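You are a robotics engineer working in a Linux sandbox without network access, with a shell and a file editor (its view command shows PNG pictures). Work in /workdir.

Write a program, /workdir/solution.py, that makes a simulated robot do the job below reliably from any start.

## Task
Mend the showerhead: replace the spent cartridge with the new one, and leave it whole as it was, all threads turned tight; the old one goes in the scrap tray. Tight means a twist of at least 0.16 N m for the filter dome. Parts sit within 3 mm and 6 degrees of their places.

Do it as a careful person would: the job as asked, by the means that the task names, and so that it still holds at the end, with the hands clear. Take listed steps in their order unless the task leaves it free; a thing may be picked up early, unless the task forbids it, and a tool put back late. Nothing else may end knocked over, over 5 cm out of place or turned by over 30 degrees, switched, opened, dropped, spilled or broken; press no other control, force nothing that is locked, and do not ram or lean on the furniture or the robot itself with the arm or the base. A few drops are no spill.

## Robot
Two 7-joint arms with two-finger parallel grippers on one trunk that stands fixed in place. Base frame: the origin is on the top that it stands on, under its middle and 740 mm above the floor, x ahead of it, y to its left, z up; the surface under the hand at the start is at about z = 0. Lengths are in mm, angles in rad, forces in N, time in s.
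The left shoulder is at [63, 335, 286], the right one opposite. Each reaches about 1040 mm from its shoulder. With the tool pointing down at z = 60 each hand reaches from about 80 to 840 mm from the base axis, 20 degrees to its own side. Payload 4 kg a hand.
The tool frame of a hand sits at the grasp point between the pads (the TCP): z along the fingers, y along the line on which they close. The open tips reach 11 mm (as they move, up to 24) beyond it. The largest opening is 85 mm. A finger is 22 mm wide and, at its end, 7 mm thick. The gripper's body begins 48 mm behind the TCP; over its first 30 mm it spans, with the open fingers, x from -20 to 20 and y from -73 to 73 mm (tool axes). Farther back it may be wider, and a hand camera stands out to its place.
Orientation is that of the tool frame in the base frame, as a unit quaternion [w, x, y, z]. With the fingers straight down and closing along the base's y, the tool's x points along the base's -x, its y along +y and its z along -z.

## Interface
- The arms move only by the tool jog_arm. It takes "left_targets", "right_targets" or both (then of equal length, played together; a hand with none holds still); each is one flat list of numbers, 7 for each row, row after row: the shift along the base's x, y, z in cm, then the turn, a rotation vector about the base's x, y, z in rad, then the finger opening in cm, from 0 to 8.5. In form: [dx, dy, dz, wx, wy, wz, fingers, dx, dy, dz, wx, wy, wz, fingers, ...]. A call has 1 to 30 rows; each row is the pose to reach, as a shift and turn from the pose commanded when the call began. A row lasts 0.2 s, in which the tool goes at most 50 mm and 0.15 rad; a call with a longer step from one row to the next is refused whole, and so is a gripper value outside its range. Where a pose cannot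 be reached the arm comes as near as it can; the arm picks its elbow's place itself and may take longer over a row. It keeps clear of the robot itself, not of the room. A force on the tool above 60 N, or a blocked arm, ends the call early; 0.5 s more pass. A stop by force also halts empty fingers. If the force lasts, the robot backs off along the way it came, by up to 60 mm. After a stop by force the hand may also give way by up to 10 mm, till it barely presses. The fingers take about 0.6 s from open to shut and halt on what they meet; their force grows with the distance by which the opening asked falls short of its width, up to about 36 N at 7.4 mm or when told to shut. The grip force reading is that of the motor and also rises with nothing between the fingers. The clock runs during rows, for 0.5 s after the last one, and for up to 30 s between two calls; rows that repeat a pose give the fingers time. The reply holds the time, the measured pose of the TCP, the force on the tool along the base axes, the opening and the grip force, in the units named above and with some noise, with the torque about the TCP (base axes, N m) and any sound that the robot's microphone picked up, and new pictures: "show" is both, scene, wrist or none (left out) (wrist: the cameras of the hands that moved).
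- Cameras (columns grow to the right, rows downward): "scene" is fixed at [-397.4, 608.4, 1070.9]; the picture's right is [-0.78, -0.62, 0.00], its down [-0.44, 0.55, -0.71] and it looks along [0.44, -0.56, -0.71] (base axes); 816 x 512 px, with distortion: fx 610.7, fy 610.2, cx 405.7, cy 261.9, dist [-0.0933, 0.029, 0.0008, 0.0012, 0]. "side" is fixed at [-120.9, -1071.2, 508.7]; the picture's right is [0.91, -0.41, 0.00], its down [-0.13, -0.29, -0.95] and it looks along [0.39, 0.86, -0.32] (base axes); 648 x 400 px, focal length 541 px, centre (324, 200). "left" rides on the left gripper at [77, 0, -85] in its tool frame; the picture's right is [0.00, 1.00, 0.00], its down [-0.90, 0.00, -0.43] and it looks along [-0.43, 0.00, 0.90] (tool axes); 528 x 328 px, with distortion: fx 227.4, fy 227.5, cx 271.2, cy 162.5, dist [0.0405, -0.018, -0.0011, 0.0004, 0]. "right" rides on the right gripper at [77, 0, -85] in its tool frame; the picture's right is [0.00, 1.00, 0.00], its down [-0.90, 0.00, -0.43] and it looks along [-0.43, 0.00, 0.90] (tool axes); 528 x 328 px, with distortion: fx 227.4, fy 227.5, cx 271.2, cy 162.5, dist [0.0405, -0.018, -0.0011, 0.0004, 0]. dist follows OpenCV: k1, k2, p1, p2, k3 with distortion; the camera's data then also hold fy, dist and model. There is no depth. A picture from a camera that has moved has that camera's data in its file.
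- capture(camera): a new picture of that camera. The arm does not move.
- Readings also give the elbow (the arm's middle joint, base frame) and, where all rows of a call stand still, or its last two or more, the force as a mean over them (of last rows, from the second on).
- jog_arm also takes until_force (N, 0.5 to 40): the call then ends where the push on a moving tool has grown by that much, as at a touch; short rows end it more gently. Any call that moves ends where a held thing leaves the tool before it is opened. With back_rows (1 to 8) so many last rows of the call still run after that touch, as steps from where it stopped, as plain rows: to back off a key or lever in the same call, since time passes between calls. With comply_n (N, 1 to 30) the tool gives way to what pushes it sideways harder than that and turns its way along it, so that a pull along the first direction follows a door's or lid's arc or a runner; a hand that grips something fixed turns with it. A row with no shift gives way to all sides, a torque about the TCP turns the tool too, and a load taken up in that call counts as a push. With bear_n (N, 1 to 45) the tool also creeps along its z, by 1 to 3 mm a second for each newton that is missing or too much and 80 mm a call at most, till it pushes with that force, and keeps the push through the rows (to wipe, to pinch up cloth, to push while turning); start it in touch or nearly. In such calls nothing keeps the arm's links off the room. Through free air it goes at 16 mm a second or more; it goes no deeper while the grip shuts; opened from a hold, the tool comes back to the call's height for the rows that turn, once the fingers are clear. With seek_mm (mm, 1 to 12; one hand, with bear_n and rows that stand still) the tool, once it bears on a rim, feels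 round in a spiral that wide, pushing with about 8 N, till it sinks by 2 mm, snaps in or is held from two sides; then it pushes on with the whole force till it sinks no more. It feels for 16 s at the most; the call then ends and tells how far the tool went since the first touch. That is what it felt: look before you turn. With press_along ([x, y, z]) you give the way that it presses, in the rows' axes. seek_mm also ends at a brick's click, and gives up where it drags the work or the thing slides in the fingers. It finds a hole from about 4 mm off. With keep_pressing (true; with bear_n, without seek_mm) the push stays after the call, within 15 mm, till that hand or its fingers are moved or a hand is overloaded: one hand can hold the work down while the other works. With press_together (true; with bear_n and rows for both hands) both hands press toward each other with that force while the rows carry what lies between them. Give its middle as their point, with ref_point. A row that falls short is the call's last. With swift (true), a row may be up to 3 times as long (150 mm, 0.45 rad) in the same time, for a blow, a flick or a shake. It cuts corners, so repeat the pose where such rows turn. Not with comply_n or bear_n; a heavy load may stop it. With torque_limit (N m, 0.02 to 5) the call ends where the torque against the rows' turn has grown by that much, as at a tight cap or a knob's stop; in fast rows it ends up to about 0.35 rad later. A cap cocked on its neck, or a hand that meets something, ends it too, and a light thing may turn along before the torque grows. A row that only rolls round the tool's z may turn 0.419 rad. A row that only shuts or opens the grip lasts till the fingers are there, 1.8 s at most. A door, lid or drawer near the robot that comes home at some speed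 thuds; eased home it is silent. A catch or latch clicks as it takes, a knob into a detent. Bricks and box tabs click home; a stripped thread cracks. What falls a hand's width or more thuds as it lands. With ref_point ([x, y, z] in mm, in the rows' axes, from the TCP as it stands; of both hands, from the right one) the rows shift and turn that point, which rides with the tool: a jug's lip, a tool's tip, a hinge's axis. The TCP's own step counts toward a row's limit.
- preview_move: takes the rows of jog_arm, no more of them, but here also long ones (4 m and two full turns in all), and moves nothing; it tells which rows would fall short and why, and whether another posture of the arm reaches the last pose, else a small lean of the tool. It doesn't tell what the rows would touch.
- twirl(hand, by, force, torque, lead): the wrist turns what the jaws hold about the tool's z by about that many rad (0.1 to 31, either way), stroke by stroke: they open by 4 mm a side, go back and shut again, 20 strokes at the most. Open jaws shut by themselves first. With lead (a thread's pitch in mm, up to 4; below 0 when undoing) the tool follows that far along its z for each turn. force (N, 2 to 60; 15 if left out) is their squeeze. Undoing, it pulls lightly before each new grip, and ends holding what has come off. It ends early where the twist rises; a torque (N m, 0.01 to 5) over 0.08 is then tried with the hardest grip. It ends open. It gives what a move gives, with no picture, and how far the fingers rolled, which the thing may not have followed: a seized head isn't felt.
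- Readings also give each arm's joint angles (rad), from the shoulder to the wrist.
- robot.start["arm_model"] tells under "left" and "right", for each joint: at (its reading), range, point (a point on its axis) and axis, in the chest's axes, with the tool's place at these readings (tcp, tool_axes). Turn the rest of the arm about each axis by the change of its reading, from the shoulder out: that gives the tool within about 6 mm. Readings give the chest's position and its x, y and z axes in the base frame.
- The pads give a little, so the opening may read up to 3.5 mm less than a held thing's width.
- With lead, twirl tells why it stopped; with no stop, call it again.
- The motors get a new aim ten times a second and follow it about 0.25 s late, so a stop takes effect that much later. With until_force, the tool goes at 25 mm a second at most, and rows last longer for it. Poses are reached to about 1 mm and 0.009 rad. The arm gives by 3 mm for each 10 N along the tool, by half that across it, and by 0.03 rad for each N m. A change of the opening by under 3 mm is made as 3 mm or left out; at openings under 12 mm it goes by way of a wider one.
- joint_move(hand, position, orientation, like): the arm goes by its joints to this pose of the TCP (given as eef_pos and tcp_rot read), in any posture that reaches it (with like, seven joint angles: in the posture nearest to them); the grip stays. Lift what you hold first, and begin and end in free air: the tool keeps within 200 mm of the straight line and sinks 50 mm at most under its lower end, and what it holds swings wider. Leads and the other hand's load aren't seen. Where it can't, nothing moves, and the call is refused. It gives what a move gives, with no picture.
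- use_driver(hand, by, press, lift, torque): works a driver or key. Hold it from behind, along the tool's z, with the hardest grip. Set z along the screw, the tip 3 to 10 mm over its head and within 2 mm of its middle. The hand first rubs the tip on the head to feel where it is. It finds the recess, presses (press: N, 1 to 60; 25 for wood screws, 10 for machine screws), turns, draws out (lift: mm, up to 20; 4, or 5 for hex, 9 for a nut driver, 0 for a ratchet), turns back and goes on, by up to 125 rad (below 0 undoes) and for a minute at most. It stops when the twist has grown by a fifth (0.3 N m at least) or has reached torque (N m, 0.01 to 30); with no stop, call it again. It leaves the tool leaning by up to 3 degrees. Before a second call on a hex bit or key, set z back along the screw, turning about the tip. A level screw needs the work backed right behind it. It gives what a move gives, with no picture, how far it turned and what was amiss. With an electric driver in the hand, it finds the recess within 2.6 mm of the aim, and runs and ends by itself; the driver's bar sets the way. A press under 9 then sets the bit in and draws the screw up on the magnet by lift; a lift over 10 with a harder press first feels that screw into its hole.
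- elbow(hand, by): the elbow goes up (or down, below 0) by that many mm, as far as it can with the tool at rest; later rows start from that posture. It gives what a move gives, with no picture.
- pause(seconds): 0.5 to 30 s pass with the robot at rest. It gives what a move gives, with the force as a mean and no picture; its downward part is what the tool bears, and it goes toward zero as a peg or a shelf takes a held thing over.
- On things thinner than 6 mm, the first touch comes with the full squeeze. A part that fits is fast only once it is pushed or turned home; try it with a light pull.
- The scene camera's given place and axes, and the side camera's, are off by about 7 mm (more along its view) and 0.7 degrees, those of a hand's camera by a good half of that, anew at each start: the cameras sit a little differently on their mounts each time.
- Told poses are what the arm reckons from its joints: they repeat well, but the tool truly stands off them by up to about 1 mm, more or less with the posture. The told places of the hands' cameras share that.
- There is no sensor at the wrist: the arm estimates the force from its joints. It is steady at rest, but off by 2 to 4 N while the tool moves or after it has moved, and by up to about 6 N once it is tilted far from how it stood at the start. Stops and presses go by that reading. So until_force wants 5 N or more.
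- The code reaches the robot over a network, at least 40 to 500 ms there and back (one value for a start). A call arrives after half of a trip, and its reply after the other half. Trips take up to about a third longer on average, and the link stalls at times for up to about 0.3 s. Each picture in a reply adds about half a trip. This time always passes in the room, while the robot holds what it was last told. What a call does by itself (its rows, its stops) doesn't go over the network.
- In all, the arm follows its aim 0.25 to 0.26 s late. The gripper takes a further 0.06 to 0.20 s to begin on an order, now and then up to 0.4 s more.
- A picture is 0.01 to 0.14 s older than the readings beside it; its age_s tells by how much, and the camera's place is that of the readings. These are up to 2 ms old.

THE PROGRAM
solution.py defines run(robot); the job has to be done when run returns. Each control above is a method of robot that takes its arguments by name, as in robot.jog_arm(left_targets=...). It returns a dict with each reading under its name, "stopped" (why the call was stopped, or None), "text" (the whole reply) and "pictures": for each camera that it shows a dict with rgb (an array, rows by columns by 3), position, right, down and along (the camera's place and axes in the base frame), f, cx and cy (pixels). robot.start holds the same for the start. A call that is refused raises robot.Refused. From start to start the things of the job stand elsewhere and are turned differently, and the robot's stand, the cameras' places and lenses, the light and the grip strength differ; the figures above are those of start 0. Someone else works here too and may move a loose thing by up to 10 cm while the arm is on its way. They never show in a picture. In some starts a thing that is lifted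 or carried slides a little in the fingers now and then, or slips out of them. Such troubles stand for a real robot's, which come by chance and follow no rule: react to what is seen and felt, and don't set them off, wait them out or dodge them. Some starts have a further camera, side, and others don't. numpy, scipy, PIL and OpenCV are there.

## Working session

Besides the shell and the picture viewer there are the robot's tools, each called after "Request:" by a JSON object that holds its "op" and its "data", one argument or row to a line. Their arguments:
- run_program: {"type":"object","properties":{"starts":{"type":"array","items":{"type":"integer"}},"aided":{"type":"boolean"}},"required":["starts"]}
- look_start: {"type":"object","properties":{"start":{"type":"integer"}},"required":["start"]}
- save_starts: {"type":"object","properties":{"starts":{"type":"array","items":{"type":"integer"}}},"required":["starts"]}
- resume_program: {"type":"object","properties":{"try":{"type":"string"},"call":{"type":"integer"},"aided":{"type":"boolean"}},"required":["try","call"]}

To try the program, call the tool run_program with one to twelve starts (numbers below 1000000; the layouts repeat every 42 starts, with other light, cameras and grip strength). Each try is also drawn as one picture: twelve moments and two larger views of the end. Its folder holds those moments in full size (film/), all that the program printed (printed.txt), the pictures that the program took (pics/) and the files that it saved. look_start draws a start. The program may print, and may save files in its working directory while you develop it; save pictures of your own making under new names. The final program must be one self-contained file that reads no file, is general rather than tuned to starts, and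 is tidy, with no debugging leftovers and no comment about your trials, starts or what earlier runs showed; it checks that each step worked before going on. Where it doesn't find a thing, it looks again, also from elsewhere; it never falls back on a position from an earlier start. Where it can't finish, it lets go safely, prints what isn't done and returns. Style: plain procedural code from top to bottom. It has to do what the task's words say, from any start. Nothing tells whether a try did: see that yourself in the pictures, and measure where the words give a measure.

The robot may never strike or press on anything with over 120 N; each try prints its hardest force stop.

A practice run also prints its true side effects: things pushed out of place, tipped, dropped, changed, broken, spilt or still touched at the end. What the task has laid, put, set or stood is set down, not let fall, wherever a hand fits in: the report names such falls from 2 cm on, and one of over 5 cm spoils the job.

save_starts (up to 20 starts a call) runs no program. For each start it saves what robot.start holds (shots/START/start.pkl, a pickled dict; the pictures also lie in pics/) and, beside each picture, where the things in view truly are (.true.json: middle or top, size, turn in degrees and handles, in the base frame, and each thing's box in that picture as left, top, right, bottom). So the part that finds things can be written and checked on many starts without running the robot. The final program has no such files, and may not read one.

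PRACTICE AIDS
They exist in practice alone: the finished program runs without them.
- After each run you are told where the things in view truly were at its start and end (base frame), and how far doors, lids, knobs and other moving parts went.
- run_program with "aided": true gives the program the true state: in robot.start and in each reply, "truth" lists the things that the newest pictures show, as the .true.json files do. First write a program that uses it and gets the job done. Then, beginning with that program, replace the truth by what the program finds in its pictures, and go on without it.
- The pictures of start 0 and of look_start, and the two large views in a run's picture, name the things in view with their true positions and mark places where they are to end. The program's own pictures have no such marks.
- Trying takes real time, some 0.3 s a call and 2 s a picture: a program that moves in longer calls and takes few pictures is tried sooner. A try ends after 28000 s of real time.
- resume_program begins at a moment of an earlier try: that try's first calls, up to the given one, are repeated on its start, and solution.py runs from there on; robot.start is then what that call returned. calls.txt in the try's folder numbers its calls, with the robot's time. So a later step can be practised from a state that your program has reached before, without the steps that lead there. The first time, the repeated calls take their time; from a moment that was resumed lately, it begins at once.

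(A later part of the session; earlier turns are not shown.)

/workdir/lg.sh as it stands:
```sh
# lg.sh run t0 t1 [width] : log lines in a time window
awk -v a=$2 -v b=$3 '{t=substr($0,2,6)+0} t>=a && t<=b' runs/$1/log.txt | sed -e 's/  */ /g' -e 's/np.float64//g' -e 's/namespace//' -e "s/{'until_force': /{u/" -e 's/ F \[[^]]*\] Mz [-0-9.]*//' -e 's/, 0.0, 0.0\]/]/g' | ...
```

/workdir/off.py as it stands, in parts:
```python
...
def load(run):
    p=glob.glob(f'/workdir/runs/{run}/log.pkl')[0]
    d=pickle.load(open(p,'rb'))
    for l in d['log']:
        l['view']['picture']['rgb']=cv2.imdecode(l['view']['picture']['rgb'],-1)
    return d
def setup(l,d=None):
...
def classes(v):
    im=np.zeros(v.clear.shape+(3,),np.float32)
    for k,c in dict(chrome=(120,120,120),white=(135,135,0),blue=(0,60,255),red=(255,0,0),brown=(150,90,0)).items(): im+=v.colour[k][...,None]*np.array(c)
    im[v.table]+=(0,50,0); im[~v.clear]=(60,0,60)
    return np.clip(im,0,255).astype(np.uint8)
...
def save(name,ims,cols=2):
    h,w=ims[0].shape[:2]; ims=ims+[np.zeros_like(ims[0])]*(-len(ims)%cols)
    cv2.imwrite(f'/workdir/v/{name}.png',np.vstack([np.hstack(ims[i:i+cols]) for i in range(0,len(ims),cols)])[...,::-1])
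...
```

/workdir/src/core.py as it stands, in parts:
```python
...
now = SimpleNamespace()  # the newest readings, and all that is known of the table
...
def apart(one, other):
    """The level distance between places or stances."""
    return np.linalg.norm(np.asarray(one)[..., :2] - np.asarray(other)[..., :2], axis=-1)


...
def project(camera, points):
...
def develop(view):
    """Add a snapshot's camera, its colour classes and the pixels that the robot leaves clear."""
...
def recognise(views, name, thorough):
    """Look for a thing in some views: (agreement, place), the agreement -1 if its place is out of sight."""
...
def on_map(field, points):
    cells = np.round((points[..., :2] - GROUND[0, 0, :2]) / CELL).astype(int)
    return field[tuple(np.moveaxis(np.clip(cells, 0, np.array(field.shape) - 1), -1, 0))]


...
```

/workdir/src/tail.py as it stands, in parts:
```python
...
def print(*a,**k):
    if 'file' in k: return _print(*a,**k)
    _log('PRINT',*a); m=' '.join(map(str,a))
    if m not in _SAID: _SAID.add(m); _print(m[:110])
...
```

Request:
{"op": "run_program", "data": {
  "starts": [86,87,88,89,90,91,92,93,94,95,121,123],
  "aided": true
}}

```text
start 86: the program ran to its end; ended at 609 s after 390 calls; force stops 0; side effects: shower strainer on the floor; picture: runs/028_start86/film.png
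truly, at the start (base frame, mm): showerhead body middle [179.0, 33.0, 31.0], turned 106.0 degrees; new cartridge middle [12.0, 208.0, 33.0], turned 86.0 degrees; filter dome middle [179.0, 33.0, 94.0], turned 106.0 degrees; shower scrap top [129.0, -155.0, 4.0], turned 65.0 degrees
truly, at the end (base frame, mm): showerhead body middle [181.0, 33.0, 31.0], turned 106.0 degrees; new cartridge middle [181.0, 33.0, 61.0], turned 131.0 degrees; filter dome middle [200.0, 230.0, 42.0], turned 28.0 degrees; spent cartridge middle [129.0, -155.0, 37.0], turned 30.0 degrees; shower scrap top [129.0, -155.0, 4.0], turned 65.0 degrees
chaos [('cap', 'body', 0.4, 10, 0), ('cap', 'body', 0.8, 40, 10)]
the cap was dropped on purpose
the fingers did not close on the cap
Stopped: the cap is nowhere to be seen. Not done: put the cap on the showerhead; put the dome on the showerhea

start 87: the program ran to its end; ended at 1192 s after 942 calls; force stops 0; side effects: none; picture: runs/028_start87/film.png
truly, at the start (base frame, mm): showerhead body middle [120.0, -129.0, 31.0], turned 31.0 degrees; new cartridge middle [152.0, 112.0, 33.0], turned 158.0 degrees; filter dome middle [120.0, -129.0, 94.0], turned 31.0 degrees; shower scrap top [264.0, -329.0, 4.0], turned 132.0 degrees; scrap tray middle [264.0, -329.0, 15.0], turned 132.0 degrees
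truly, at the end (base frame, mm): showerhead body middle [120.0, -130.0, 31.0], turned 31.0 degrees; new cartridge middle [120.0, -130.0, 61.0], turned 113.0 degrees; strainer cap middle [129.0, -316.0, 21.0], turned 113.0 degrees; filter dome middle [280.0, -11.0, 42.0], turned -47.0 degrees; spent cartridge middle [248.0, -312.0, 37.0], turned 163.0 degrees; shower scrap top [264.0, -329.0, 4.0], turned 132.0 degrees
chaos [('cap', 'body', 0.4, 10, 0), ('cap', 'body', 0.8, 40, 10)]
the cap was dropped on purpose
the cap is no longer between the fingers
no hand can take the cap where it is
the left arm fell short: out of reach
found no way to put the cap on the table
Stopped: too many attempts have failed. Not done: put the cap on the showerhead; put the dome on the showerhea

start 88: the program ran to its end; ended at 619 s after 416 calls; force stops 0; side effects: none; picture: runs/028_start88/film.png
truly, at the start (base frame, mm): showerhead body middle [190.0, -30.0, 31.0], turned -89.0 degrees; new cartridge middle [161.0, -217.0, 33.0], turned 180.0 degrees; filter dome middle [190.0, -30.0, 94.0], turned -89.0 degrees; shower scrap top [172.0, 124.0, 4.0], turned -92.0 degrees; leaflet middle [420.0, -61.0, 133.0], turned -108.0 degrees
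truly, at the end (base frame, mm): showerhead body middle [191.0, -34.0, 31.0], turned -117.0 degrees; new cartridge middle [191.0, -34.0, 61.0], turned -161.0 degrees; filter dome middle [191.0, -34.0, 94.0], turned 88.0 degrees; spent cartridge middle [177.0, 153.0, 37.0], turned 152.0 degrees; shower scrap top [172.0, 124.0, 4.0], turned -92.0 degrees
chaos [('dome', 'table', 0.8, 0, 20), ('spent', 'table', 0.6, 0, 10)]
the dome was dropped on purpose
the new slipped out of the fingers
The showerhead is mended.

start 89: the program ran to its end; ended at 1468 s after 1064 calls; force stops 3, the hardest at 69 N; side effects: shower dome is still touched; picture: runs/028_start89/film.png
truly, at the start (base frame, mm): showerhead body middle [145.0, -49.0, 31.0], turned -35.0 degrees; new cartridge middle [41.0, -173.0, 33.0], turned 108.0 degrees; filter dome middle [145.0, -49.0, 94.0], turned -35.0 degrees; shower scrap top [77.0, 165.0, 4.0], turned -71.0 degrees; leaflet middle [373.0, -67.0, 133.0], turned -85.0 degrees
truly, at the end (base frame, mm): showerhead body middle [171.0, -195.0, 31.0], turned -58.0 degrees; new cartridge middle [171.0, -195.0, 61.0], turned 51.0 degrees; strainer cap middle [171.0, -194.0, 91.0], turned -82.0 degrees; filter dome middle [61.0, -43.0, 44.0], turned -116.0 degrees; spent cartridge middle [78.0, 166.0, 37.0], turned 28.0 degrees; shower scrap top [77.0, 165.0, 4.0], turned -71.0 degrees; leaflet middle [385.0, -489.0, 133.0], turned 17.0 degrees
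chaos [('cap', 'table', 1.0, 0, 30), ('dome', 'body', 0.7, 45, 0)]
the cap was dropped on purpose
there is no room to park the left arm
the dome was dropped on purpose
the fingers did not close on the dome
no hand can take the dome where it is
the hand met something on its way down to the dome
the dome is no longer between the fingers
the right arm fell short: stopped in row 15 (right hand): the force on the tool passed its limit at 69 N (the 
the right arm fell short: stopped in row 19 (right hand): the force on the tool passed its limit at 60 N (the 
the left arm fell short: out of reach
the left arm fell short: stopped in row 6 (left hand): the force on the tool passed its limit at 60 N (the rea
Stopped: too many attempts have failed. Not done: put the dome on the showerhead; screw the dome tight

start 90: the program ran to its end; ended at 774 s after 479 calls; force stops 0; side effects: none; picture: runs/028_start90/film.png
truly, at the start (base frame, mm): showerhead body middle [247.0, -112.0, 31.0], turned -73.0 degrees; new cartridge middle [162.0, -258.0, 33.0], turned 161.0 degrees; filter dome middle [247.0, -112.0, 94.0], turned -73.0 degrees; shower scrap top [133.0, 139.0, 4.0], turned -76.0 degrees; leaflet middle [498.0, -230.0, 133.0], turned -101.0 degrees
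truly, at the end (base frame, mm): showerhead body middle [246.0, -114.0, 31.0], turned -72.0 degrees; new cartridge middle [246.0, -114.0, 61.0], turned 161.0 degrees; strainer cap middle [247.0, -114.0, 91.0], turned -160.0 degrees; filter dome middle [117.0, 21.0, 28.0], turned -84.0 degrees; spent cartridge middle [137.0, 116.0, 37.0], turned -176.0 degrees; shower scrap top [133.0, 139.0, 4.0], turned -76.0 degrees
truly, parts that move: teal mailer right inner wall turns from 90 (shut) to 0 (open) degrees: 0 at the start, 0 to 0 on the way, 0 at the end
chaos [('cap', 'body', 0.4, 10, 0), ('dome', 'body', 0.35, 14, 0)]
the cap was dropped on purpose
the dome was dropped on purpose
the fingers did not close on the dome
no hand can take the dome where it is
Stopped: the dome is nowhere to be seen. Not done: put the dome on the showerhead; screw the dome tight

start 91: the program ran to its end; ended at 707 s after 438 calls; force stops 0; side effects: shower strainer on the floor; picture: runs/028_start91/film.png
truly, at the start (base frame, mm): showerhead body middle [327.0, 244.0, 31.0], turned -103.0 degrees; new cartridge middle [229.0, 122.0, 33.0], turned 119.0 degrees; filter dome middle [327.0, 244.0, 94.0], turned -103.0 degrees; shower scrap top [293.0, 475.0, 4.0], turned -119.0 degrees; leaflet middle [497.0, 69.0, 133.0], turned -126.0 degrees; scrap tray middle [293.0, 475.0, 15.0], turned -119.0 degrees
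truly, at the end (base frame, mm): showerhead body middle [327.0, 244.0, 31.0], turned -103.0 degrees; new cartridge middle [327.0, 244.0, 61.0], turned 62.0 degrees; strainer cap middle [-349.0, 53.0, -733.0], turned -113.0 degrees; filter dome middle [461.0, 390.0, 42.0], turned 179.0 degrees; spent cartridge middle [295.0, 476.0, 37.0], turned -86.0 degrees; shower scrap top [293.0, 475.0, 4.0], turned -119.0 degrees; leaflet middle [497.0, 69.0, 133.0], turned -126.0 degrees
chaos [('cap', 'body', 0.4, 10, 0), ('new', 'body', 0.35, 12, 0)]
the spent slipped out of the fingers
the new was dropped on purpose
the cap was dropped on purpose
the fingers did not close on the cap
Stopped: the cap is nowhere to be seen. Not done: put the cap on the showerhead; put the dome on the showerhea

start 92: the program ran to its end; ended at 718 s after 492 calls; force stops 0; side effects: none; picture: runs/028_start92/film.png
truly, at the start (base frame, mm): showerhead body middle [181.0, -29.0, 31.0], turned -53.0 degrees; new cartridge middle [236.0, -170.0, 33.0], turned -43.0 degrees; filter dome middle [181.0, -29.0, 94.0], turned -53.0 degrees; shower scrap top [251.0, 153.0, 4.0], turned -89.0 degrees; leaflet middle [481.0, -128.0, 133.0], turned -72.0 degrees; scrap tray middle [251.0, 153.0, 15.0], turned -89.0 degrees
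truly, at the end (base frame, mm): showerhead body middle [227.0, -32.0, 31.0], turned -54.0 degrees; new cartridge middle [227.0, -32.0, 61.0], turned -47.0 degrees; filter dome middle [227.0, -32.0, 94.0], turned 91.0 degrees; spent cartridge middle [251.0, 154.0, 37.0], turned -140.0 degrees; shower scrap top [251.0, 154.0, 4.0], turned -89.0 degrees
chaos [('cap', 'body', 0.8, 40, 10), ('cap', 'table', 1.0, 0, 30)]
the cap was dropped on purpose
the fingers did not close on the cap
The showerhead is mended.

start 93: the program ran to its end; ended at 605 s after 411 calls; force stops 0; side effects: shower dome on the floor; picture: runs/028_start93/film.png
truly, at the start (base frame, mm): showerhead body middle [185.0, -236.0, 31.0], turned 70.0 degrees; new cartridge middle [311.0, -303.0, 33.0], turned -154.0 degrees; filter dome middle [185.0, -236.0, 94.0], turned 70.0 degrees; shower scrap top [210.0, -506.0, 4.0], turned 83.0 degrees; scrap tray middle [210.0, -506.0, 15.0], turned 83.0 degrees
truly, at the end (base frame, mm): showerhead body middle [186.0, -238.0, 31.0], turned 71.0 degrees; new cartridge middle [186.0, -238.0, 61.0], turned 176.0 degrees; strainer cap middle [186.0, -239.0, 91.0], turned 8.0 degrees; filter dome middle [945.0, 522.0, -712.0], turned -130.0 degrees; spent cartridge middle [211.0, -507.0, 37.0], turned 59.0 degrees; shower scrap top [210.0, -506.0, 4.0], turned 83.0 degrees; scrap tray middle [210.0, -506.0, 15.0], turned 83.0 degrees; leaflet middle [-131.0, -323.0, 133.0], turned 98.0 degrees
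chaos [('dome', 'body', 0.7, 45, 0), ('dome', 'body', 0.35, 14, 0)]
the dome was dropped on purpose
the fingers did not close on the dome
Stopped: the dome is nowhere to be seen. Not done: put the dome on the showerhead; screw the dome tight

start 94: the program ran to its end; ended at 1456 s after 1021 calls; force stops 3, the hardest at 63 N; side effects: shower dome on the floor; picture: runs/028_start94/film.png
truly, at the start (base frame, mm): showerhead body middle [203.0, -1.0, 31.0], turned -88.0 degrees; new cartridge middle [177.0, -162.0, 33.0], turned -9.0 degrees; filter dome middle [203.0, -1.0, 94.0], turned -88.0 degrees; shower scrap top [261.0, 158.0, 4.0], turned -98.0 degrees; leaflet middle [486.0, -64.0, 133.0], turned -82.0 degrees; scrap tray middle [261.0, 158.0, 15.0], turned -98.0 degrees
truly, at the end (base frame, mm): showerhead body middle [204.0, -78.0, 31.0], turned -89.0 degrees; new cartridge middle [204.0, -78.0, 61.0], turned -8.0 degrees; strainer cap middle [204.0, -77.0, 91.0], turned -65.0 degrees; filter dome middle [127.0, -526.0, -712.0], turned -85.0 degrees; spent cartridge middle [262.0, 159.0, 37.0], turned 177.0 degrees; shower scrap top [261.0, 158.0, 4.0], turned -98.0 degrees; scrap tray middle [261.0, 158.0, 15.0], turned -98.0 degrees
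chaos [('cap', 'body', 0.4, 10, 0), ('dome', 'body', 0.7, 45, 0)]
the cap was dropped on purpose
no hand can take the cap where it is
the cap is no longer between the fingers
the dome was dropped on purpose
the fingers did not close on the dome
no hand can take the dome where it is
the dome is no longer between the fingers
the right arm fell short: stopped in row 17 (right hand): the force on the tool passed its limit at 60 N (the 
the right arm fell short: out of reach
the right arm fell short: stopped in row 5 (right hand): the force on the tool passed its limit at 61 N (the r
Stopped: too many attempts have failed. Not done: put the dome on the showerhead; screw the dome tight

start 95: the program ran to its end; ended at 269 s after 172 calls; force stops 0; side effects: none; picture: runs/028_start95/film.png
truly, at the start (base frame, mm): showerhead body middle [132.0, 92.0, 31.0], turned 61.0 degrees; new cartridge middle [1.0, 175.0, 33.0], turned -2.0 degrees; filter dome middle [132.0, 92.0, 94.0], turned 61.0 degrees; shower scrap top [133.0, -107.0, 4.0], turned 108.0 degrees; scrap tray middle [133.0, -107.0, 15.0], turned 108.0 degrees
truly, at the end (base frame, mm): showerhead body middle [133.0, 93.0, 31.0], turned 61.0 degrees; new cartridge middle [1.0, 175.0, 33.0], turned -2.0 degrees; strainer cap middle [-96.0, 293.0, 7.0], turned 58.0 degrees; filter dome middle [220.0, 271.0, 42.0], turned -16.0 degrees; spent cartridge middle [133.0, 93.0, 61.0], turned 61.0 degrees; shower scrap top [133.0, -107.0, 4.0], turned 108.0 degrees
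chaos [('cap', 'table', 1.0, 0, 30), ('dome', 'body', 0.7, 45, 0)]
the cap was dropped on purpose
Stopped: the cap is nowhere to be seen. Not done: put the spent cartridge in the scrap tray; put the new on th

start 121: the program ran to its end; ended at 717 s after 400 calls; force stops 0; side effects: shower dome is still touched; picture: runs/028_start121/film.png
truly, at the start (base frame, mm): showerhead body middle [201.0, -182.0, 31.0], turned -148.0 degrees; new cartridge middle [210.0, -52.0, 33.0], turned -150.0 degrees; filter dome middle [201.0, -182.0, 94.0], turned -148.0 degrees; shower scrap top [110.0, 167.0, 4.0], turned -89.0 degrees; leaflet middle [399.0, -1.0, 133.0], turned -92.0 degrees
truly, at the end (base frame, mm): showerhead body middle [203.0, -184.0, 31.0], turned -150.0 degrees; new cartridge middle [203.0, -184.0, 61.0], turned -153.0 degrees; strainer cap middle [203.0, -184.0, 91.0], turned -148.0 degrees; filter dome middle [24.0, -73.0, 28.0], turned -100.0 degrees; shower scrap top [110.0, 167.0, 4.0], turned -89.0 degrees
chaos [('new', 'body', 0.6, 45, 0), ('dome', 'table', 0.8, 0, 20)]
the dome was dropped on purpose
the new was dropped on purpose
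Stopped: the dome is nowhere to be seen. Not done: put the dome on the showerhead; screw the dome tight

start 123: the program ran to its end; ended at 866 s after 485 calls; force stops 0; side effects: none; picture: runs/028_start123/film.png
truly, at the start (base frame, mm): showerhead body middle [289.0, 190.0, 31.0], turned -118.0 degrees; new cartridge middle [174.0, 136.0, 33.0], turned 137.0 degrees; filter dome middle [289.0, 190.0, 94.0], turned -118.0 degrees; shower scrap top [372.0, 458.0, 4.0], turned -170.0 degrees; leaflet middle [482.0, 76.0, 133.0], turned -134.0 degrees; scrap tray middle [372.0, 458.0, 15.0], turned -170.0 degrees
truly, at the end (base frame, mm): showerhead body middle [290.0, 196.0, 31.0], turned -125.0 degrees; new cartridge middle [290.0, 196.0, 61.0], turned 131.0 degrees; filter dome middle [290.0, 196.0, 94.0], turned -82.0 degrees; spent cartridge middle [374.0, 458.0, 37.0], turned 168.0 degrees; shower scrap top [372.0, 458.0, 4.0], turned -170.0 degrees; leaflet middle [482.0, 76.0, 133.0], turned -134.0 degrees
chaos [('dome', 'body', 0.7, 45, 0), ('dome', 'table', 0.8, 0, 20)]
the dome was dropped on purpose
the dome is no longer between the fingers
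The showerhead is mended.
```

```bash
cd /workdir; grep -n -m1 -B22 -A3 'passed its limit' runs/028_start89/log.txt | cut -d- -f2- | sed -e 's/  */ /g' -e 's/ F \[[^]]*\] Mz [-0-9.]*//' | cut -c1-260; echo; grep -n -m1 -B22 -A3 'passed its limit' runs/028_start94/log.txt | cut -d- -f2- | sed -e 's/  */ /g' -e 's/ F \[[^]]*\] Mz [-0-9.]*//' | cut -c1-260
```

```text
[ 976.6] jog_ r 3 [ 468.5 -250.2 38.3 -1. 0.29] w 85.1 e -9 
[ 978.4] jog_ r 5 [ 468.3 -250. 200.8 -1. 0.29] w 85.1 e -2 
[ 978.4] > release_body
[ 978.4] < release_body None 0.0s
[ 978.4] < recover None 0.0s
[ 978.4] > inspect
[ 978.4] > park left
[ 978.4] < park True 0.0s
[ 982.3] jog_ r 14 [ 122.6 -100.9 209.4 0.79 0. ] w 85.1 e 3 
[ 982.3] OBS#120 r body body[121.0, -102.6, 31.0, 0.0, 0.0] err[-2.0, -1.6] tilt0 lost stack ['new', 'cap'] 0.1s
[ 982.3] > shows_seated cap
[ 982.3] < shows_seated True 0.0s
[ 982.3] < inspect None 0.4s
[ 982.3] > plan_move dome body
[ 982.3] < plan_move None 0.0s
[ 982.3] > plan_move dome table
[ 982.3] > park left
[ 982.3] < park True 0.0s
[ 982.3] > park left
[ 982.3] < park True 0.0s
[ 982.3] < plan_move namespace(hand='right', grasp=array([ 482.87, -257.48, 38.25, -1. , 0. ]), rise=np.float64(50.75), pitch=0, goal='table') 0.4s
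[ 982.3] > take dome
261.1 114.6 -0.98 -0.02] w 78.3 e -7 stopped in row 15 (right hand): the force on the tool passed its limit
[ 987.1] PRINT the right arm fell short: stopped in row 15 (right hand): the force on the tool passed its limit at 69 N (the readings are from after the stop); the commanded pose is now the measured one
[ 987.1] > recover
[ 989.2] paus l 0 {'seconds': 1.5} [282.7 516.5 360.5 0.7 0. ] w 78.3 e 57 

[1377.7] jog_ r 11 [ 408.6 -641. 239.5 -0.52 -0.4 ] w 85.1 e -20 
[1377.7] OBS#192 r dome dome[495.5, -271.7, 28.0, 2.2, 1.6] err[368.5, 254.3] tilt113 lost stack ['new', 'cap'] 0.3s
[1377.7] < search None 1.0s
[1377.7] > inspect
[1377.7] > park left
[1377.7] < park True 0.0s
[1382.9] jog_ r 19 [246.9 -3.3 193.4 1.05 0.4 ] w 85.1 e -129 
[1382.9] OBS#193 r body body[200.4, -80.1, 31.0, 0.0, 0.0] err[-3.6, -2.1] tilt0 lost stack ['new', 'cap'] 0.2s
[1382.9] > shows_seated cap
[1382.9] < shows_seated True 0.0s
[1382.9] < inspect None 0.2s
[1382.9] > plan_move dome body
[1382.9] < plan_move None 0.0s
[1382.9] > plan_move dome table
[1382.9] > park left
[1382.9] < park True 0.0s
[1385.3] elbo r 0 {'by': 300} [246.9 -4. 193.6 1.05 0.4 ] w 85.1 e -67 right hand out of reach, approached as far as the arm can: row 1
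[1385.3] > park left
[1385.3] < park True 0.0s
[1387.0] elbo r 0 {'by': 300} [246.9 -4. 193.6 1.05 0.4 ] w 85.1 e -39 right hand out of reach, approached as far as the arm can: row 1
[1387.0] < plan_move namespace(hand='right', grasp=array([ 505.75, -287.12, 37.79, -0.98, 0.3 ]), rise=np.float64(51.20780098646254), pitch=0, goal='table') 0.5s
[1387.0] > take dome
284.4 113.9 -0.91 0.31] w 78.5 e 43 stopped in row 17 (right hand): the force on the tool passed its limit
[1391.6] PRINT the right arm fell short: stopped in row 17 (right hand): the force on the tool passed its limit at 60 N (the readings are from after the stop); the commanded pose is now the measured one
[1391.6] > recover
[1393.8] paus l 0 {'seconds': 1.5} [332.7 229.9 360.1 -0.35 0. ] w 84.8 e 11 
```

View /workdir/runs/028_start89/film.png

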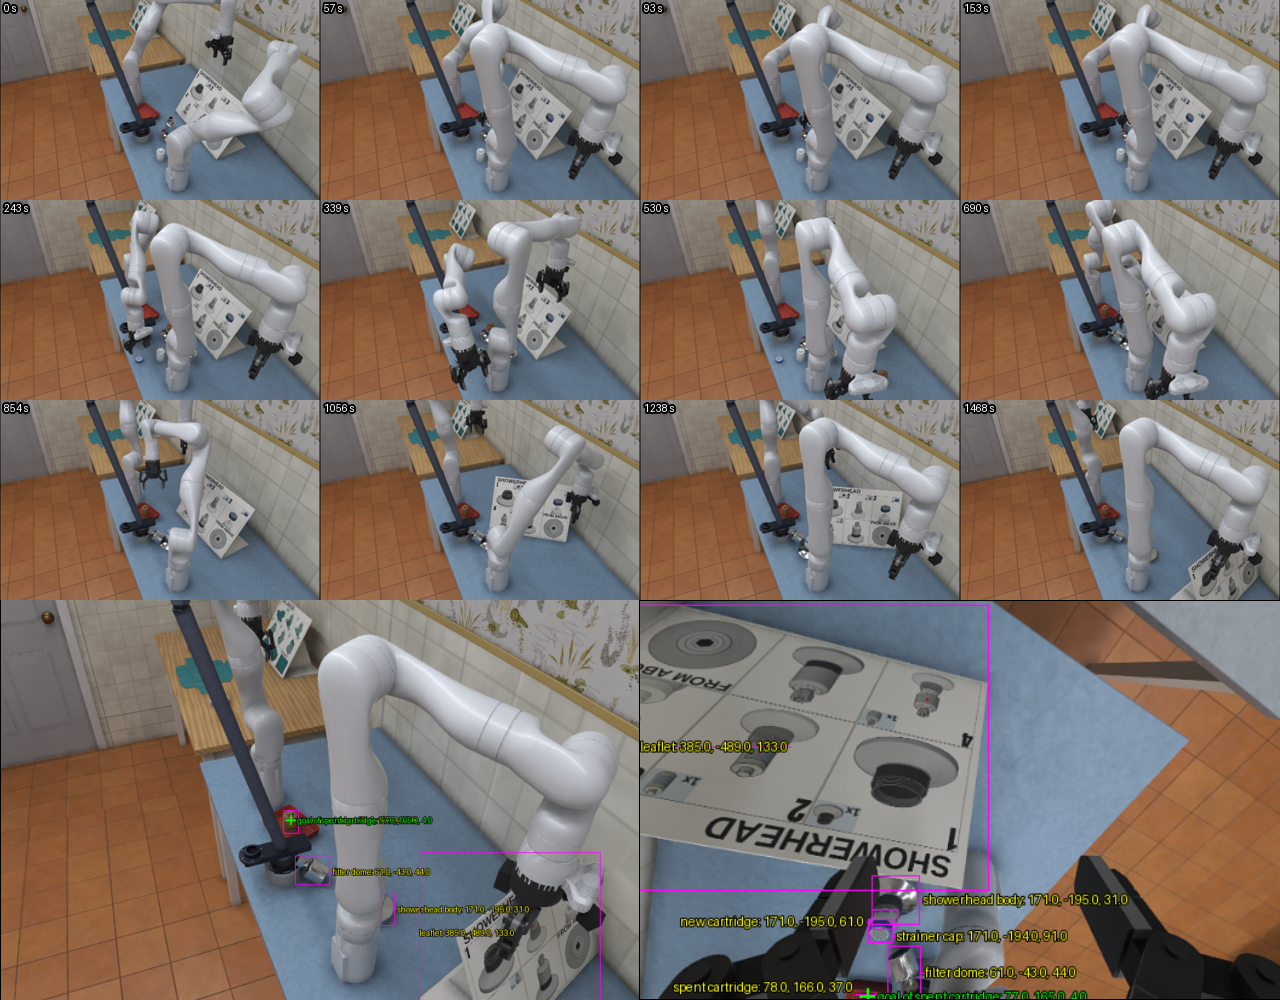

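```bash
cd /workdir && for s in 89 94; do grep 'OBS.* dome dome\|OBS.*dome .*dome\[' runs/028_start$s/log.txt | sed -e 's/.*\(OBS#[0-9]*\).*\(dome\[[^]]*\]\( err[^]]*\]\)\?\).*/\1 \2/' | tail -42 | head -14 | tr '\n' ';' | sed 's/, 0.0, 0.0//g'; echo; echo; done; grep -B12 -A2 'no room to park' runs/028_start89/log.txt | sed -e 's/  */ /g' -e 's/ F \[[^]]*\] Mz [-0-9.]*//' | cut -c1-230 | head -20; grep 'PRINT\|< plan_move\|> shift' runs/028_start87/log.txt | sed -e 's/  */ /g' -e 's/namespace//' -e 's/np.float64//' | cut -c1-150 | sed -n 8,42p
```

```text
OBS#16 dome[180.6, -230.7, 41.5] err[0.6, -0.7];OBS#69 dome[180.7, -230.6, 41.5] err[0.7, -0.6];OBS#85 dome[239.6, -176.0, 28.0, -0.2, 1.6] err[181.6, -128.0];OBS#89 dome[289.8, -258.0, 28.0, -0.6, 1.6] err[231.8, -210.0];OBS#90 dome[289.1, -245.2, 28.0, -0.6, 1.6] err[231.1, -197.2];OBS#91 dome[286.1, -242.2, 28.0, -1.0, 1.6] err[228.1, -194.2];OBS#94 dome[363.0, -287.0, 28.0, 0.0, 1.6] err[305.0, -239.0];OBS#106 dome[307.0, -284.7, 28.0, 1.7, 1.6] err[250.0, -237.7];OBS#107 dome[323.5, -290.7, 28.0, 3.3, 1.6] err[266.5, -243.7];OBS#108 dome[333.2, -269.7, 28.0, 3.4, 1.6] err[276.2, -222.7];OBS#109 dome[333.2, -268.9, 28.0, 3.4, 1.6] err[276.2, -221.9];OBS#111 dome[312.5, -246.7, 28.0, 1.7, 1.6] err[255.5, -199.7];OBS#112 dome[341.0, -254.2, 28.0, 1.7, 1.6] err[284.0, -207.2];OBS#113 dome[365.0, -257.9, 28.0, 1.9, 1.6] err[308.0, -210.9];

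OBS#16 dome[299.6, -229.8, 41.5] err[0.6, 0.2];OBS#109 dome[299.8, -230.4, 41.5] err[0.8, -0.4];OBS#128 dome[410.3, -248.5, 28.0, -0.7, 1.6] err[283.3, 277.5];OBS#131 dome[447.0, -270.4, 28.0, 1.9, 1.6] err[320.0, 255.6];OBS#138 dome[440.0, -272.7, 28.0, 2.0, 1.6] err[313.0, 253.3];OBS#140 dome[443.5, -273.9, 28.0, 1.9, 1.6] err[316.5, 252.1];OBS#142 dome[436.5, -274.7, 28.0, 1.8, 1.6] err[309.5, 251.3];OBS#144 dome[460.5, -282.9, 28.0, 1.9, 1.6] err[333.5, 243.1];OBS#145 dome[472.5, -282.9, 28.0, 1.8, 1.6] err[345.5, 243.1];OBS#146 dome[465.0, -270.9, 28.0, 1.9, 1.6] err[338.0, 255.1];OBS#147 dome[484.5, -291.9, 28.0, 1.8, 1.6] err[357.5, 234.1];OBS#148 dome[472.5, -274.7, 28.0, 1.8, 1.6] err[345.5, 251.3];OBS#149 dome[476.2, -282.2, 28.0, 1.8, 1.6] err[349.2, 243.8];OBS#150 dome[470.2, -268.7, 28.0, 1.8, 1.6] err[343.2, 257.3];

[ 337.8] preview failed {'left': [282.35, 143.39, 360.0, -0.7, 0.0]} left hand would fall short: row 4, 5, 6, 7, 8, 9, 10, 11, 12, 13, 14, 15, 16, 17, 18, 19, 20, 21, 22, 23, 24, 25, 26, 27, 28, 29, 30 (row 4: the arm would meet t
[ 337.8] preview failed {'left': [205.2, 78.65, 360.0, -1.05, 0.0]} left hand would fall short: row 28, 29, 30 (row 28: joint 6, 7 at its end (1 is at the shoulder); short by 7.0 mm and 1.868 rad; another posture of the arm reache
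[ 337.8] < park False 1.3s
[ 337.8] > park right
[ 337.8] < park True 0.0s
[ 337.8] > park left
[ 337.8] preview failed {'left': [332.71, 428.99, 360.0, 0.35, 0.0]} left hand would fall short: row 2, 3, 4, 5, 6, 7, 8, 9, 10, 11, 12, 13, 14, 15, 16, 17, 18, 19, 20, 21, 22, 23, 24, 25, 26, 27, 28, 29, 30 (row 2: the arm would 
[ 337.8] preview failed {'left': [350.2, 329.8, 360.0, 0.0, 0.0]} left hand would fall short: row 2, 3, 4, 5, 6, 7, 8, 9, 10, 11, 12, 13, 14, 15, 16, 17, 18, 19, 20, 21, 22, 23, 24, 25, 26, 27, 28, 29, 30 (row 2: the arm would mee
[ 337.8] preview failed {'left': [332.71, 230.61, 360.0, -0.35, 0.0]} left hand would fall short: row 3, 4, 5, 6, 7, 8, 9, 10, 11, 12, 13, 14, 15, 16, 17, 18, 19, 20, 21, 22, 23, 24, 25, 26, 27, 28, 29, 30 (row 3: the arm would me
[ 337.8] preview failed {'left': [282.35, 143.39, 360.0, -0.7, 0.0]} left hand would fall short: row 4, 5, 6, 7, 8, 9, 10, 11, 12, 13, 14, 15, 16, 17, 18, 19, 20, 21, 22, 23, 24, 25, 26, 27, 28, 29, 30 (row 4: the arm would meet t
[ 337.8] preview failed {'left': [205.2, 78.65, 360.0, -1.05, 0.0]} left hand would fall short: row 28, 29, 30 (row 28: joint 6, 7 at its end (1 is at the shoulder); short by 7.0 mm and 1.868 rad; another posture of the arm reache
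[ 337.8] < park False 1.3s
[ 337.8] PRINT there is no room to park the left arm
[ 337.8] > recover
[ 343.7] paus l 0 {'seconds': 1.5} [ -86.4 -432. 240.1 -4.45 0.41] w 85.1 e 45 
[ 349.5] PRINT the cap was dropped on purpose
[ 357.5] < plan_move None 0.0s
[ 357.5] < plan_move (hand='left', grasp=array([ 169.6 , -202.45, 27.37, -0.52, 0.6 ]), rise=45, pitch=-1.5707963267948966, goal='table') 0.2s
[ 363.8] PRINT the cap is no longer between the fingers
[ 370.8] < plan_move None 0.0s
[ 370.8] < plan_move (hand='left', grasp=array([ 168.02, -201.54, 27.59, -0.52, 0.45]), rise=45, pitch=-1.5707963267948966, goal='table') 0.2s
[ 392.5] < plan_move None 0.0s
[ 396.7] < plan_move (hand='left', grasp=array([ 297.51, -146.87, 34.5 , -2.65, 0. ]), rise=45, pitch=0, goal='table') 0.7s
[ 402.8] PRINT the cap is no longer between the fingers
[ 410.8] < plan_move None 0.0s
[ 413.1] < plan_move (hand='left', grasp=array([ 297.51, -146.12, 34.5 , 0.43, 0. ]), rise=45, pitch=0, goal='table') 0.7s
[ 435.4] < plan_move None 0.0s
[ 435.4] < plan_move (hand='left', grasp=array([ 303.33, -149.37, 33.87, -0.46, 0.3 ]), rise=45, pitch=0, goal='table') 0.7s
[ 453.3] < plan_move None 0.0s
[ 453.3] < plan_move (hand='left', grasp=array([ 298.01, -151.48, 34.5 , -1.01, 0. ]), rise=45, pitch=0, goal='table') 0.6s
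[ 470.8] < plan_move None 0.0s
[ 474.0] < plan_move (hand='left', grasp=array([ 303.55, -155.99, 33.87, -1.57, 0.3 ]), rise=45, pitch=0, goal='table') 0.6s
[ 491.3] < plan_move None 0.0s
[ 491.3] < plan_move (hand='left', grasp=array([176.08, 69.75, 34.5 , -1.6 , 0. ]), rise=45, pitch=0, goal='table') 0.5s
[ 509.2] < plan_move None 0.0s
[ 511.5] < plan_move (hand='left', grasp=array([ 296.34, -153.95, 33.87, -2.03, 0.3 ]), rise=45, pitch=0, goal='table') 0.8s
[ 528.2] < plan_move None 0.0s
[ 528.2] < plan_move (hand='left', grasp=array([ 312.39, -147.07, 26.59, -2.65, -1.12]), rise=(47.41048252244278), pitch=1.5707963267948966, goal='tab
[ 552.6] < plan_move (hand='left', grasp=array([ 298.33, -149.9 , 25. , -1.57, 0. ]), rise=45, pitch=0, goal='body') 0.0s
[ 568.1] PRINT the cap was dropped on purpose
[ 590.2] < plan_move None 0.0s
[ 590.2] < plan_move (hand='left', grasp=array([ 131.83, -308.7 , 32.44, 0.45, 0.55]), rise=45, pitch=0, goal='table') 0.4s
[ 611.4] < plan_move None 0.0s
[ 611.4] < plan_move None 0.3s
[ 611.4] PRINT no hand can take the cap where it is
[ 619.4] < plan_move None 0.0s
[ 619.4] < plan_move (hand='left', grasp=array([ 132.6 , -308.1 , 30.25, -2.74, -0.8 ]), rise=45, pitch=0, goal='table') 0.5s
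[ 630.5] PRINT the left arm fell short: out of reach
[ 632.0] PRINT found no way to put the cap on the table
[ 632.0] PRINT found no way to put the cap on the table
```

```bash
cd /workdir && cat > t21.py <<'E'
from off import *
# views in which a lost part was wanted and is truly in sight
ims=[]
for run,name,n in (('028_start95','cap',3),('028_start121','dome',3),('028_start89','dome',2)):
    d=load(run); k=0
    for i,l in enumerate(d['log']):
        if l.get('wanted')==name and name in l['state']['lost'] and name in l['truth'] and l['time']>d['log'][-1]['time']*0.5:
            v=setup(l,d); C.develop(v); t=np.array(l['truth'][name]['centre'],float)
            val,pl=C.recognise([v],name,True)
            print(run,i,t,l['truth'][name]['tilt'],'->',round(val,2),pl,'top',C.on_map(now.top,t),'unk',round(C.on_map(now.to_unknown,t)),'el',round(C.apart(t,v.camera.position)/v.camera.position[2],1))
            if k<n:
                c=np.clip(C.project(v.camera,t).astype(int),0,[527,327]); k+=1
                ims+=[cv2.resize(np.pad(x,((60,60),(60,60),(0,0)))[c[1]:c[1]+120,c[0]:c[0]+120],None,fx=2,fy=2) for x in (v.picture['rgb'],classes(v))]
save('a',ims,6)
E
python3 t21.py
```

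```text
028_start95 22 [-96. 293.   7.] 0 -> 0 None top True unk 129 el 0.3
028_start95 23 [-96. 293.   7.] 0 -> 0 None top True unk 129 el 0.3
028_start95 24 [-96. 293.   7.] 0 -> 0 None top True unk 129 el 0.4
028_start95 25 [-96. 293.   7.] 0 -> 0 None top True unk 129 el 0.3
028_start95 26 [-96. 293.   7.] 0 -> 0 None top True unk 129 el 0.4
028_start95 27 [-96. 293.   7.] 0 -> 0 None top True unk 129 el 0.5
028_start95 28 [-96. 293.   7.] 0 -> 0.43 [-97.75 292.5    7.     0.     0.  ] top True unk 129 el 1.1
028_start95 31 [-96. 293.   7.] 0 -> 0.35 [-90.75 294.     7.     0.     0.  ] top True unk 129 el 1.5
028_start95 32 [-96. 293.   7.] 0 -> 0 None top True unk 129 el 1.3
028_start121 49 [ 24. -73.  28.] 113 -> 0.41 [291.25  38.68  28.    -1.53   1.57] top True unk 278 el 0.5
028_start121 50 [ 24. -73.  28.] 113 -> 0.43 [274.75 -55.    28.     1.32   1.57] top True unk 278 el 0.3
028_start121 51 [ 24. -73.  28.] 113 -> 0.46 [ 322.82 -194.5    28.     -0.18    1.57] top True unk 278 el 0.6
028_start121 52 [ 24. -73.  28.] 113 -> 0.58 [ 28.   -72.    28.     0.34   1.57] top True unk 278 el 0.3
028_start121 53 [ 24. -73.  28.] 113 -> 0.45 [ 17.82 -76.5   28.     0.27   1.57] top True unk 278 el 0.3
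028_start121 54 [ 24. -73.  28.] 113 -> 0.31 [  0.18 -74.5   28.     2.74   1.57] top True unk 278 el 0.6
028_start121 55 [ 24. -73.  28.] 113 -> 0.23 [ 480.75 -188.93   28.      1.48    1.57] top True unk 278 el 2.0
028_start121 56 [ 24. -73.  28.] 113 -> 0.02 [342.5  200.32  28.     0.55   1.57] top True unk 278 el 0.9
028_start121 57 [ 24. -73.  28.] 113 -> 0.36 [296.   196.32  28.     1.88   1.57] top True unk 278 el 0.8
028_start121 58 [ 24. -73.  28.] 113 -> 0.36 [ 18.   -92.    28.     0.06   1.57] top True unk 278 el 1.0
028_start121 59 [ 24. -73.  28.] 113 -> 0.23 [   0.32 -145.     28.      0.84    1.57] top True unk 278 el 2.0
028_start121 60 [ 24. -73.  28.] 113 -> 0.13 [ 194.5 -771.    41.5    0.     0. ] top True unk 278 el 1.4
028_start121 61 [ 24. -73.  28.] 113 -> 0.2 [ 431.93 -226.75   28.     -3.24    1.57] top True unk 278 el 1.6
028_start89 88 [ 58. -48.  44.] 60 -> 0.33 [ 298.5  -226.93   28.      1.84    1.57] top True unk 437 el 0.6
028_start89 89 [ 58. -48.  44.] 60 -> 0.53 [ 289.82 -258.     28.     -0.59    1.57] top True unk 437 el 0.5
028_start89 92 [ 58. -48.  44.] 60 -> 0.47 [ 300.   -262.32   28.     -0.45    1.57] top True unk 437 el 0.7
028_start89 93 [ 58. -48.  44.] 60 -> 0.34 [ 313.5 -257.5   41.5    0.     0. ] top True unk 437 el 0.9
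028_start89 94 [ 58. -48.  44.] 60 -> 0.53 [ 363.   -287.     28.      0.      1.57] top True unk 437 el 2.0
028_start89 97 [ 57. -47.  44.] 60 -> 0.39 [ 321.93 -265.75   28.     -3.12    1.57] top True unk 432 el 1.2
028_start89 98 [ 57. -47.  44.] 60 -> 0.46 [ 562.75 -442.     28.     -0.38    1.57] top True unk 432 el 1.0
028_start89 99 [ 57. -47.  44.] 60 -> 0.49 [ 455.68 -279.     28.     -3.02    1.57] top True unk 432 el 2.0
028_start89 100 [ 57. -47.  44.] 60 -> 0.33 [ 339.25 -253.     41.5     0.      0.  ] top True unk 432 el 0.7
028_start89 101 [ 57. -47.  44.] 60 -> 0.41 [ 328.5  -262.32   28.     -0.73    1.57] top True unk 432 el 0.3
028_start89 102 [ 57. -47.  44.] 60 -> 0.48 [ 340.   -266.93   28.      1.97    1.57] top True unk 432 el 1.6
028_start89 103 [ 57. -47.  44.] 60 -> 0.45 [572.5  359.5   28.     1.32   1.57] top True unk 432 el 0.8
028_start89 104 [ 57. -47.  44.] 60 -> 0.31 [275.25  44.5   28.    -1.45   1.57] top True unk 432 el 0.9
028_start89 105 [ 57. -47.  44.] 60 -> 0 None top True unk 432 el 0.2
028_start89 106 [ 57. -47.  44.] 60 -> 0.59 [ 307.   -284.68   28.      1.69    1.57] top True unk 432 el 1.7
028_start89 125 [ 57. -47.  44.] 60 -> 0.36 [ 493.5 -214.    41.5    0.     0. ] top True unk 432 el 1.4
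028_start89 126 [ 57. -47.  44.] 60 -> 0.54 [ 480.25 -232.93   28.      2.5     1.57] top True unk 432 el 2.4
028_start89 129 [ 57. -47.  44.] 60 -> 0.37 [ 495.  -211.    41.5    0.     0. ] top True unk 432 el 1.5
028_start89 130 [ 57. -47.  44.] 60 -> 0.51 [ 505.82 -225.5    28.      0.87    1.57] top True unk 432 el 2.2
028_start89 142 [ 58. -47.  44.] 60 -> 0.39 [ 463.25 -265.     28.      2.83    1.57] top True unk 437 el 1.4
028_start89 143 [ 58. -47.  44.] 60 -> 0.4 [ 587.5  -373.5    28.     -1.38    1.57] top True unk 437 el 1.2
028_start89 144 [ 58. -47.  44.] 60 -> 0.29 [ 496.75 -255.     41.5     0.      0.  ] top True unk 437 el 1.0
028_start89 145 [ 58. -47.  44.] 60 -> 0.4 [ 78.18 -69.    28.     2.65   1.57] top True unk 437 el 1.1
028_start89 146 [ 58. -47.  44.] 60 -> 0.35 [ 582.   -636.32   28.     -1.33    1.57] top True unk 437 el 1.2
028_start89 147 [ 58. -47.  44.] 60 -> 0.48 [297.25  53.    28.    -0.47   1.57] top True unk 437 el 1.3
028_start89 148 [ 58. -47.  44.] 60 -> 0.42 [243.5   17.5   28.    -0.25   1.57] top True unk 437 el 0.3
028_start89 149 [ 58. -47.  44.] 60 -> 0.49 [ 76.93 -66.5   28.    -3.34   1.57] top True unk 437 el 0.9
028_start89 150 [ 58. -47.  44.] 60 -> 0.37 [  85.  -470.    41.5    0.     0. ] top True unk 437 el 1.2
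028_start89 151 [ 58. -47.  44.] 60 -> 0.47 [ 503.5  -348.75   28.      3.33    1.57] top True unk 437 el 1.4
028_start89 152 [ 58. -47.  44.] 60 -> 0.07 [ 604.25 -184.     28.     -1.7     1.57] top True unk 437 el 1.5
028_start89 153 [ 58. -47.  44.] 60 -> 0.46 [ 97.68 -64.    28.    -2.87   1.57] top True unk 437 el 1.3
028_start89 154 [ 58. -47.  44.] 60 -> 0.34 [ 84.68 -65.25  28.     2.81   1.57] top True unk 437 el 1.0
028_start89 155 [ 58. -47.  44.] 60 -> 0.38 [ 508.93 -363.     28.      3.31    1.57] top True unk 437 el 1.4
028_start89 156 [ 58. -47.  44.] 60 -> 0.42 [ 94.93 -29.25  28.    -2.93   1.57] top True unk 437 el 1.5
028_start89 157 [ 58. -47.  44.] 60 -> 0.44 [ 344.5  -368.     28.     -2.2     1.57] top True unk 437 el 0.7
028_start89 158 [ 58. -47.  44.] 60 -> 0.6 [ 75.  -63.   41.5   0.    0. ] top True unk 437 el 0.4
028_start89 183 [ 58. -47.  44.] 60 -> 0.55 [ 73.5  -40.5   28.     1.63   1.57] top True unk 437 el 0.8
028_start89 184 [ 58. -47.  44.] 60 -> 0.55 [ 67.5  -44.    28.     1.82   1.57] top True unk 437 el 0.7
028_start89 187 [ 58. -47.  44.] 60 -> 0.43 [ 71.   -44.68  28.     2.09   1.57] top True unk 437 el 0.8
028_start89 188 [ 58. -47.  44.] 60 -> 0.56 [ 69.75 -42.75  28.     1.76   1.57] top True unk 437 el 0.8
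```

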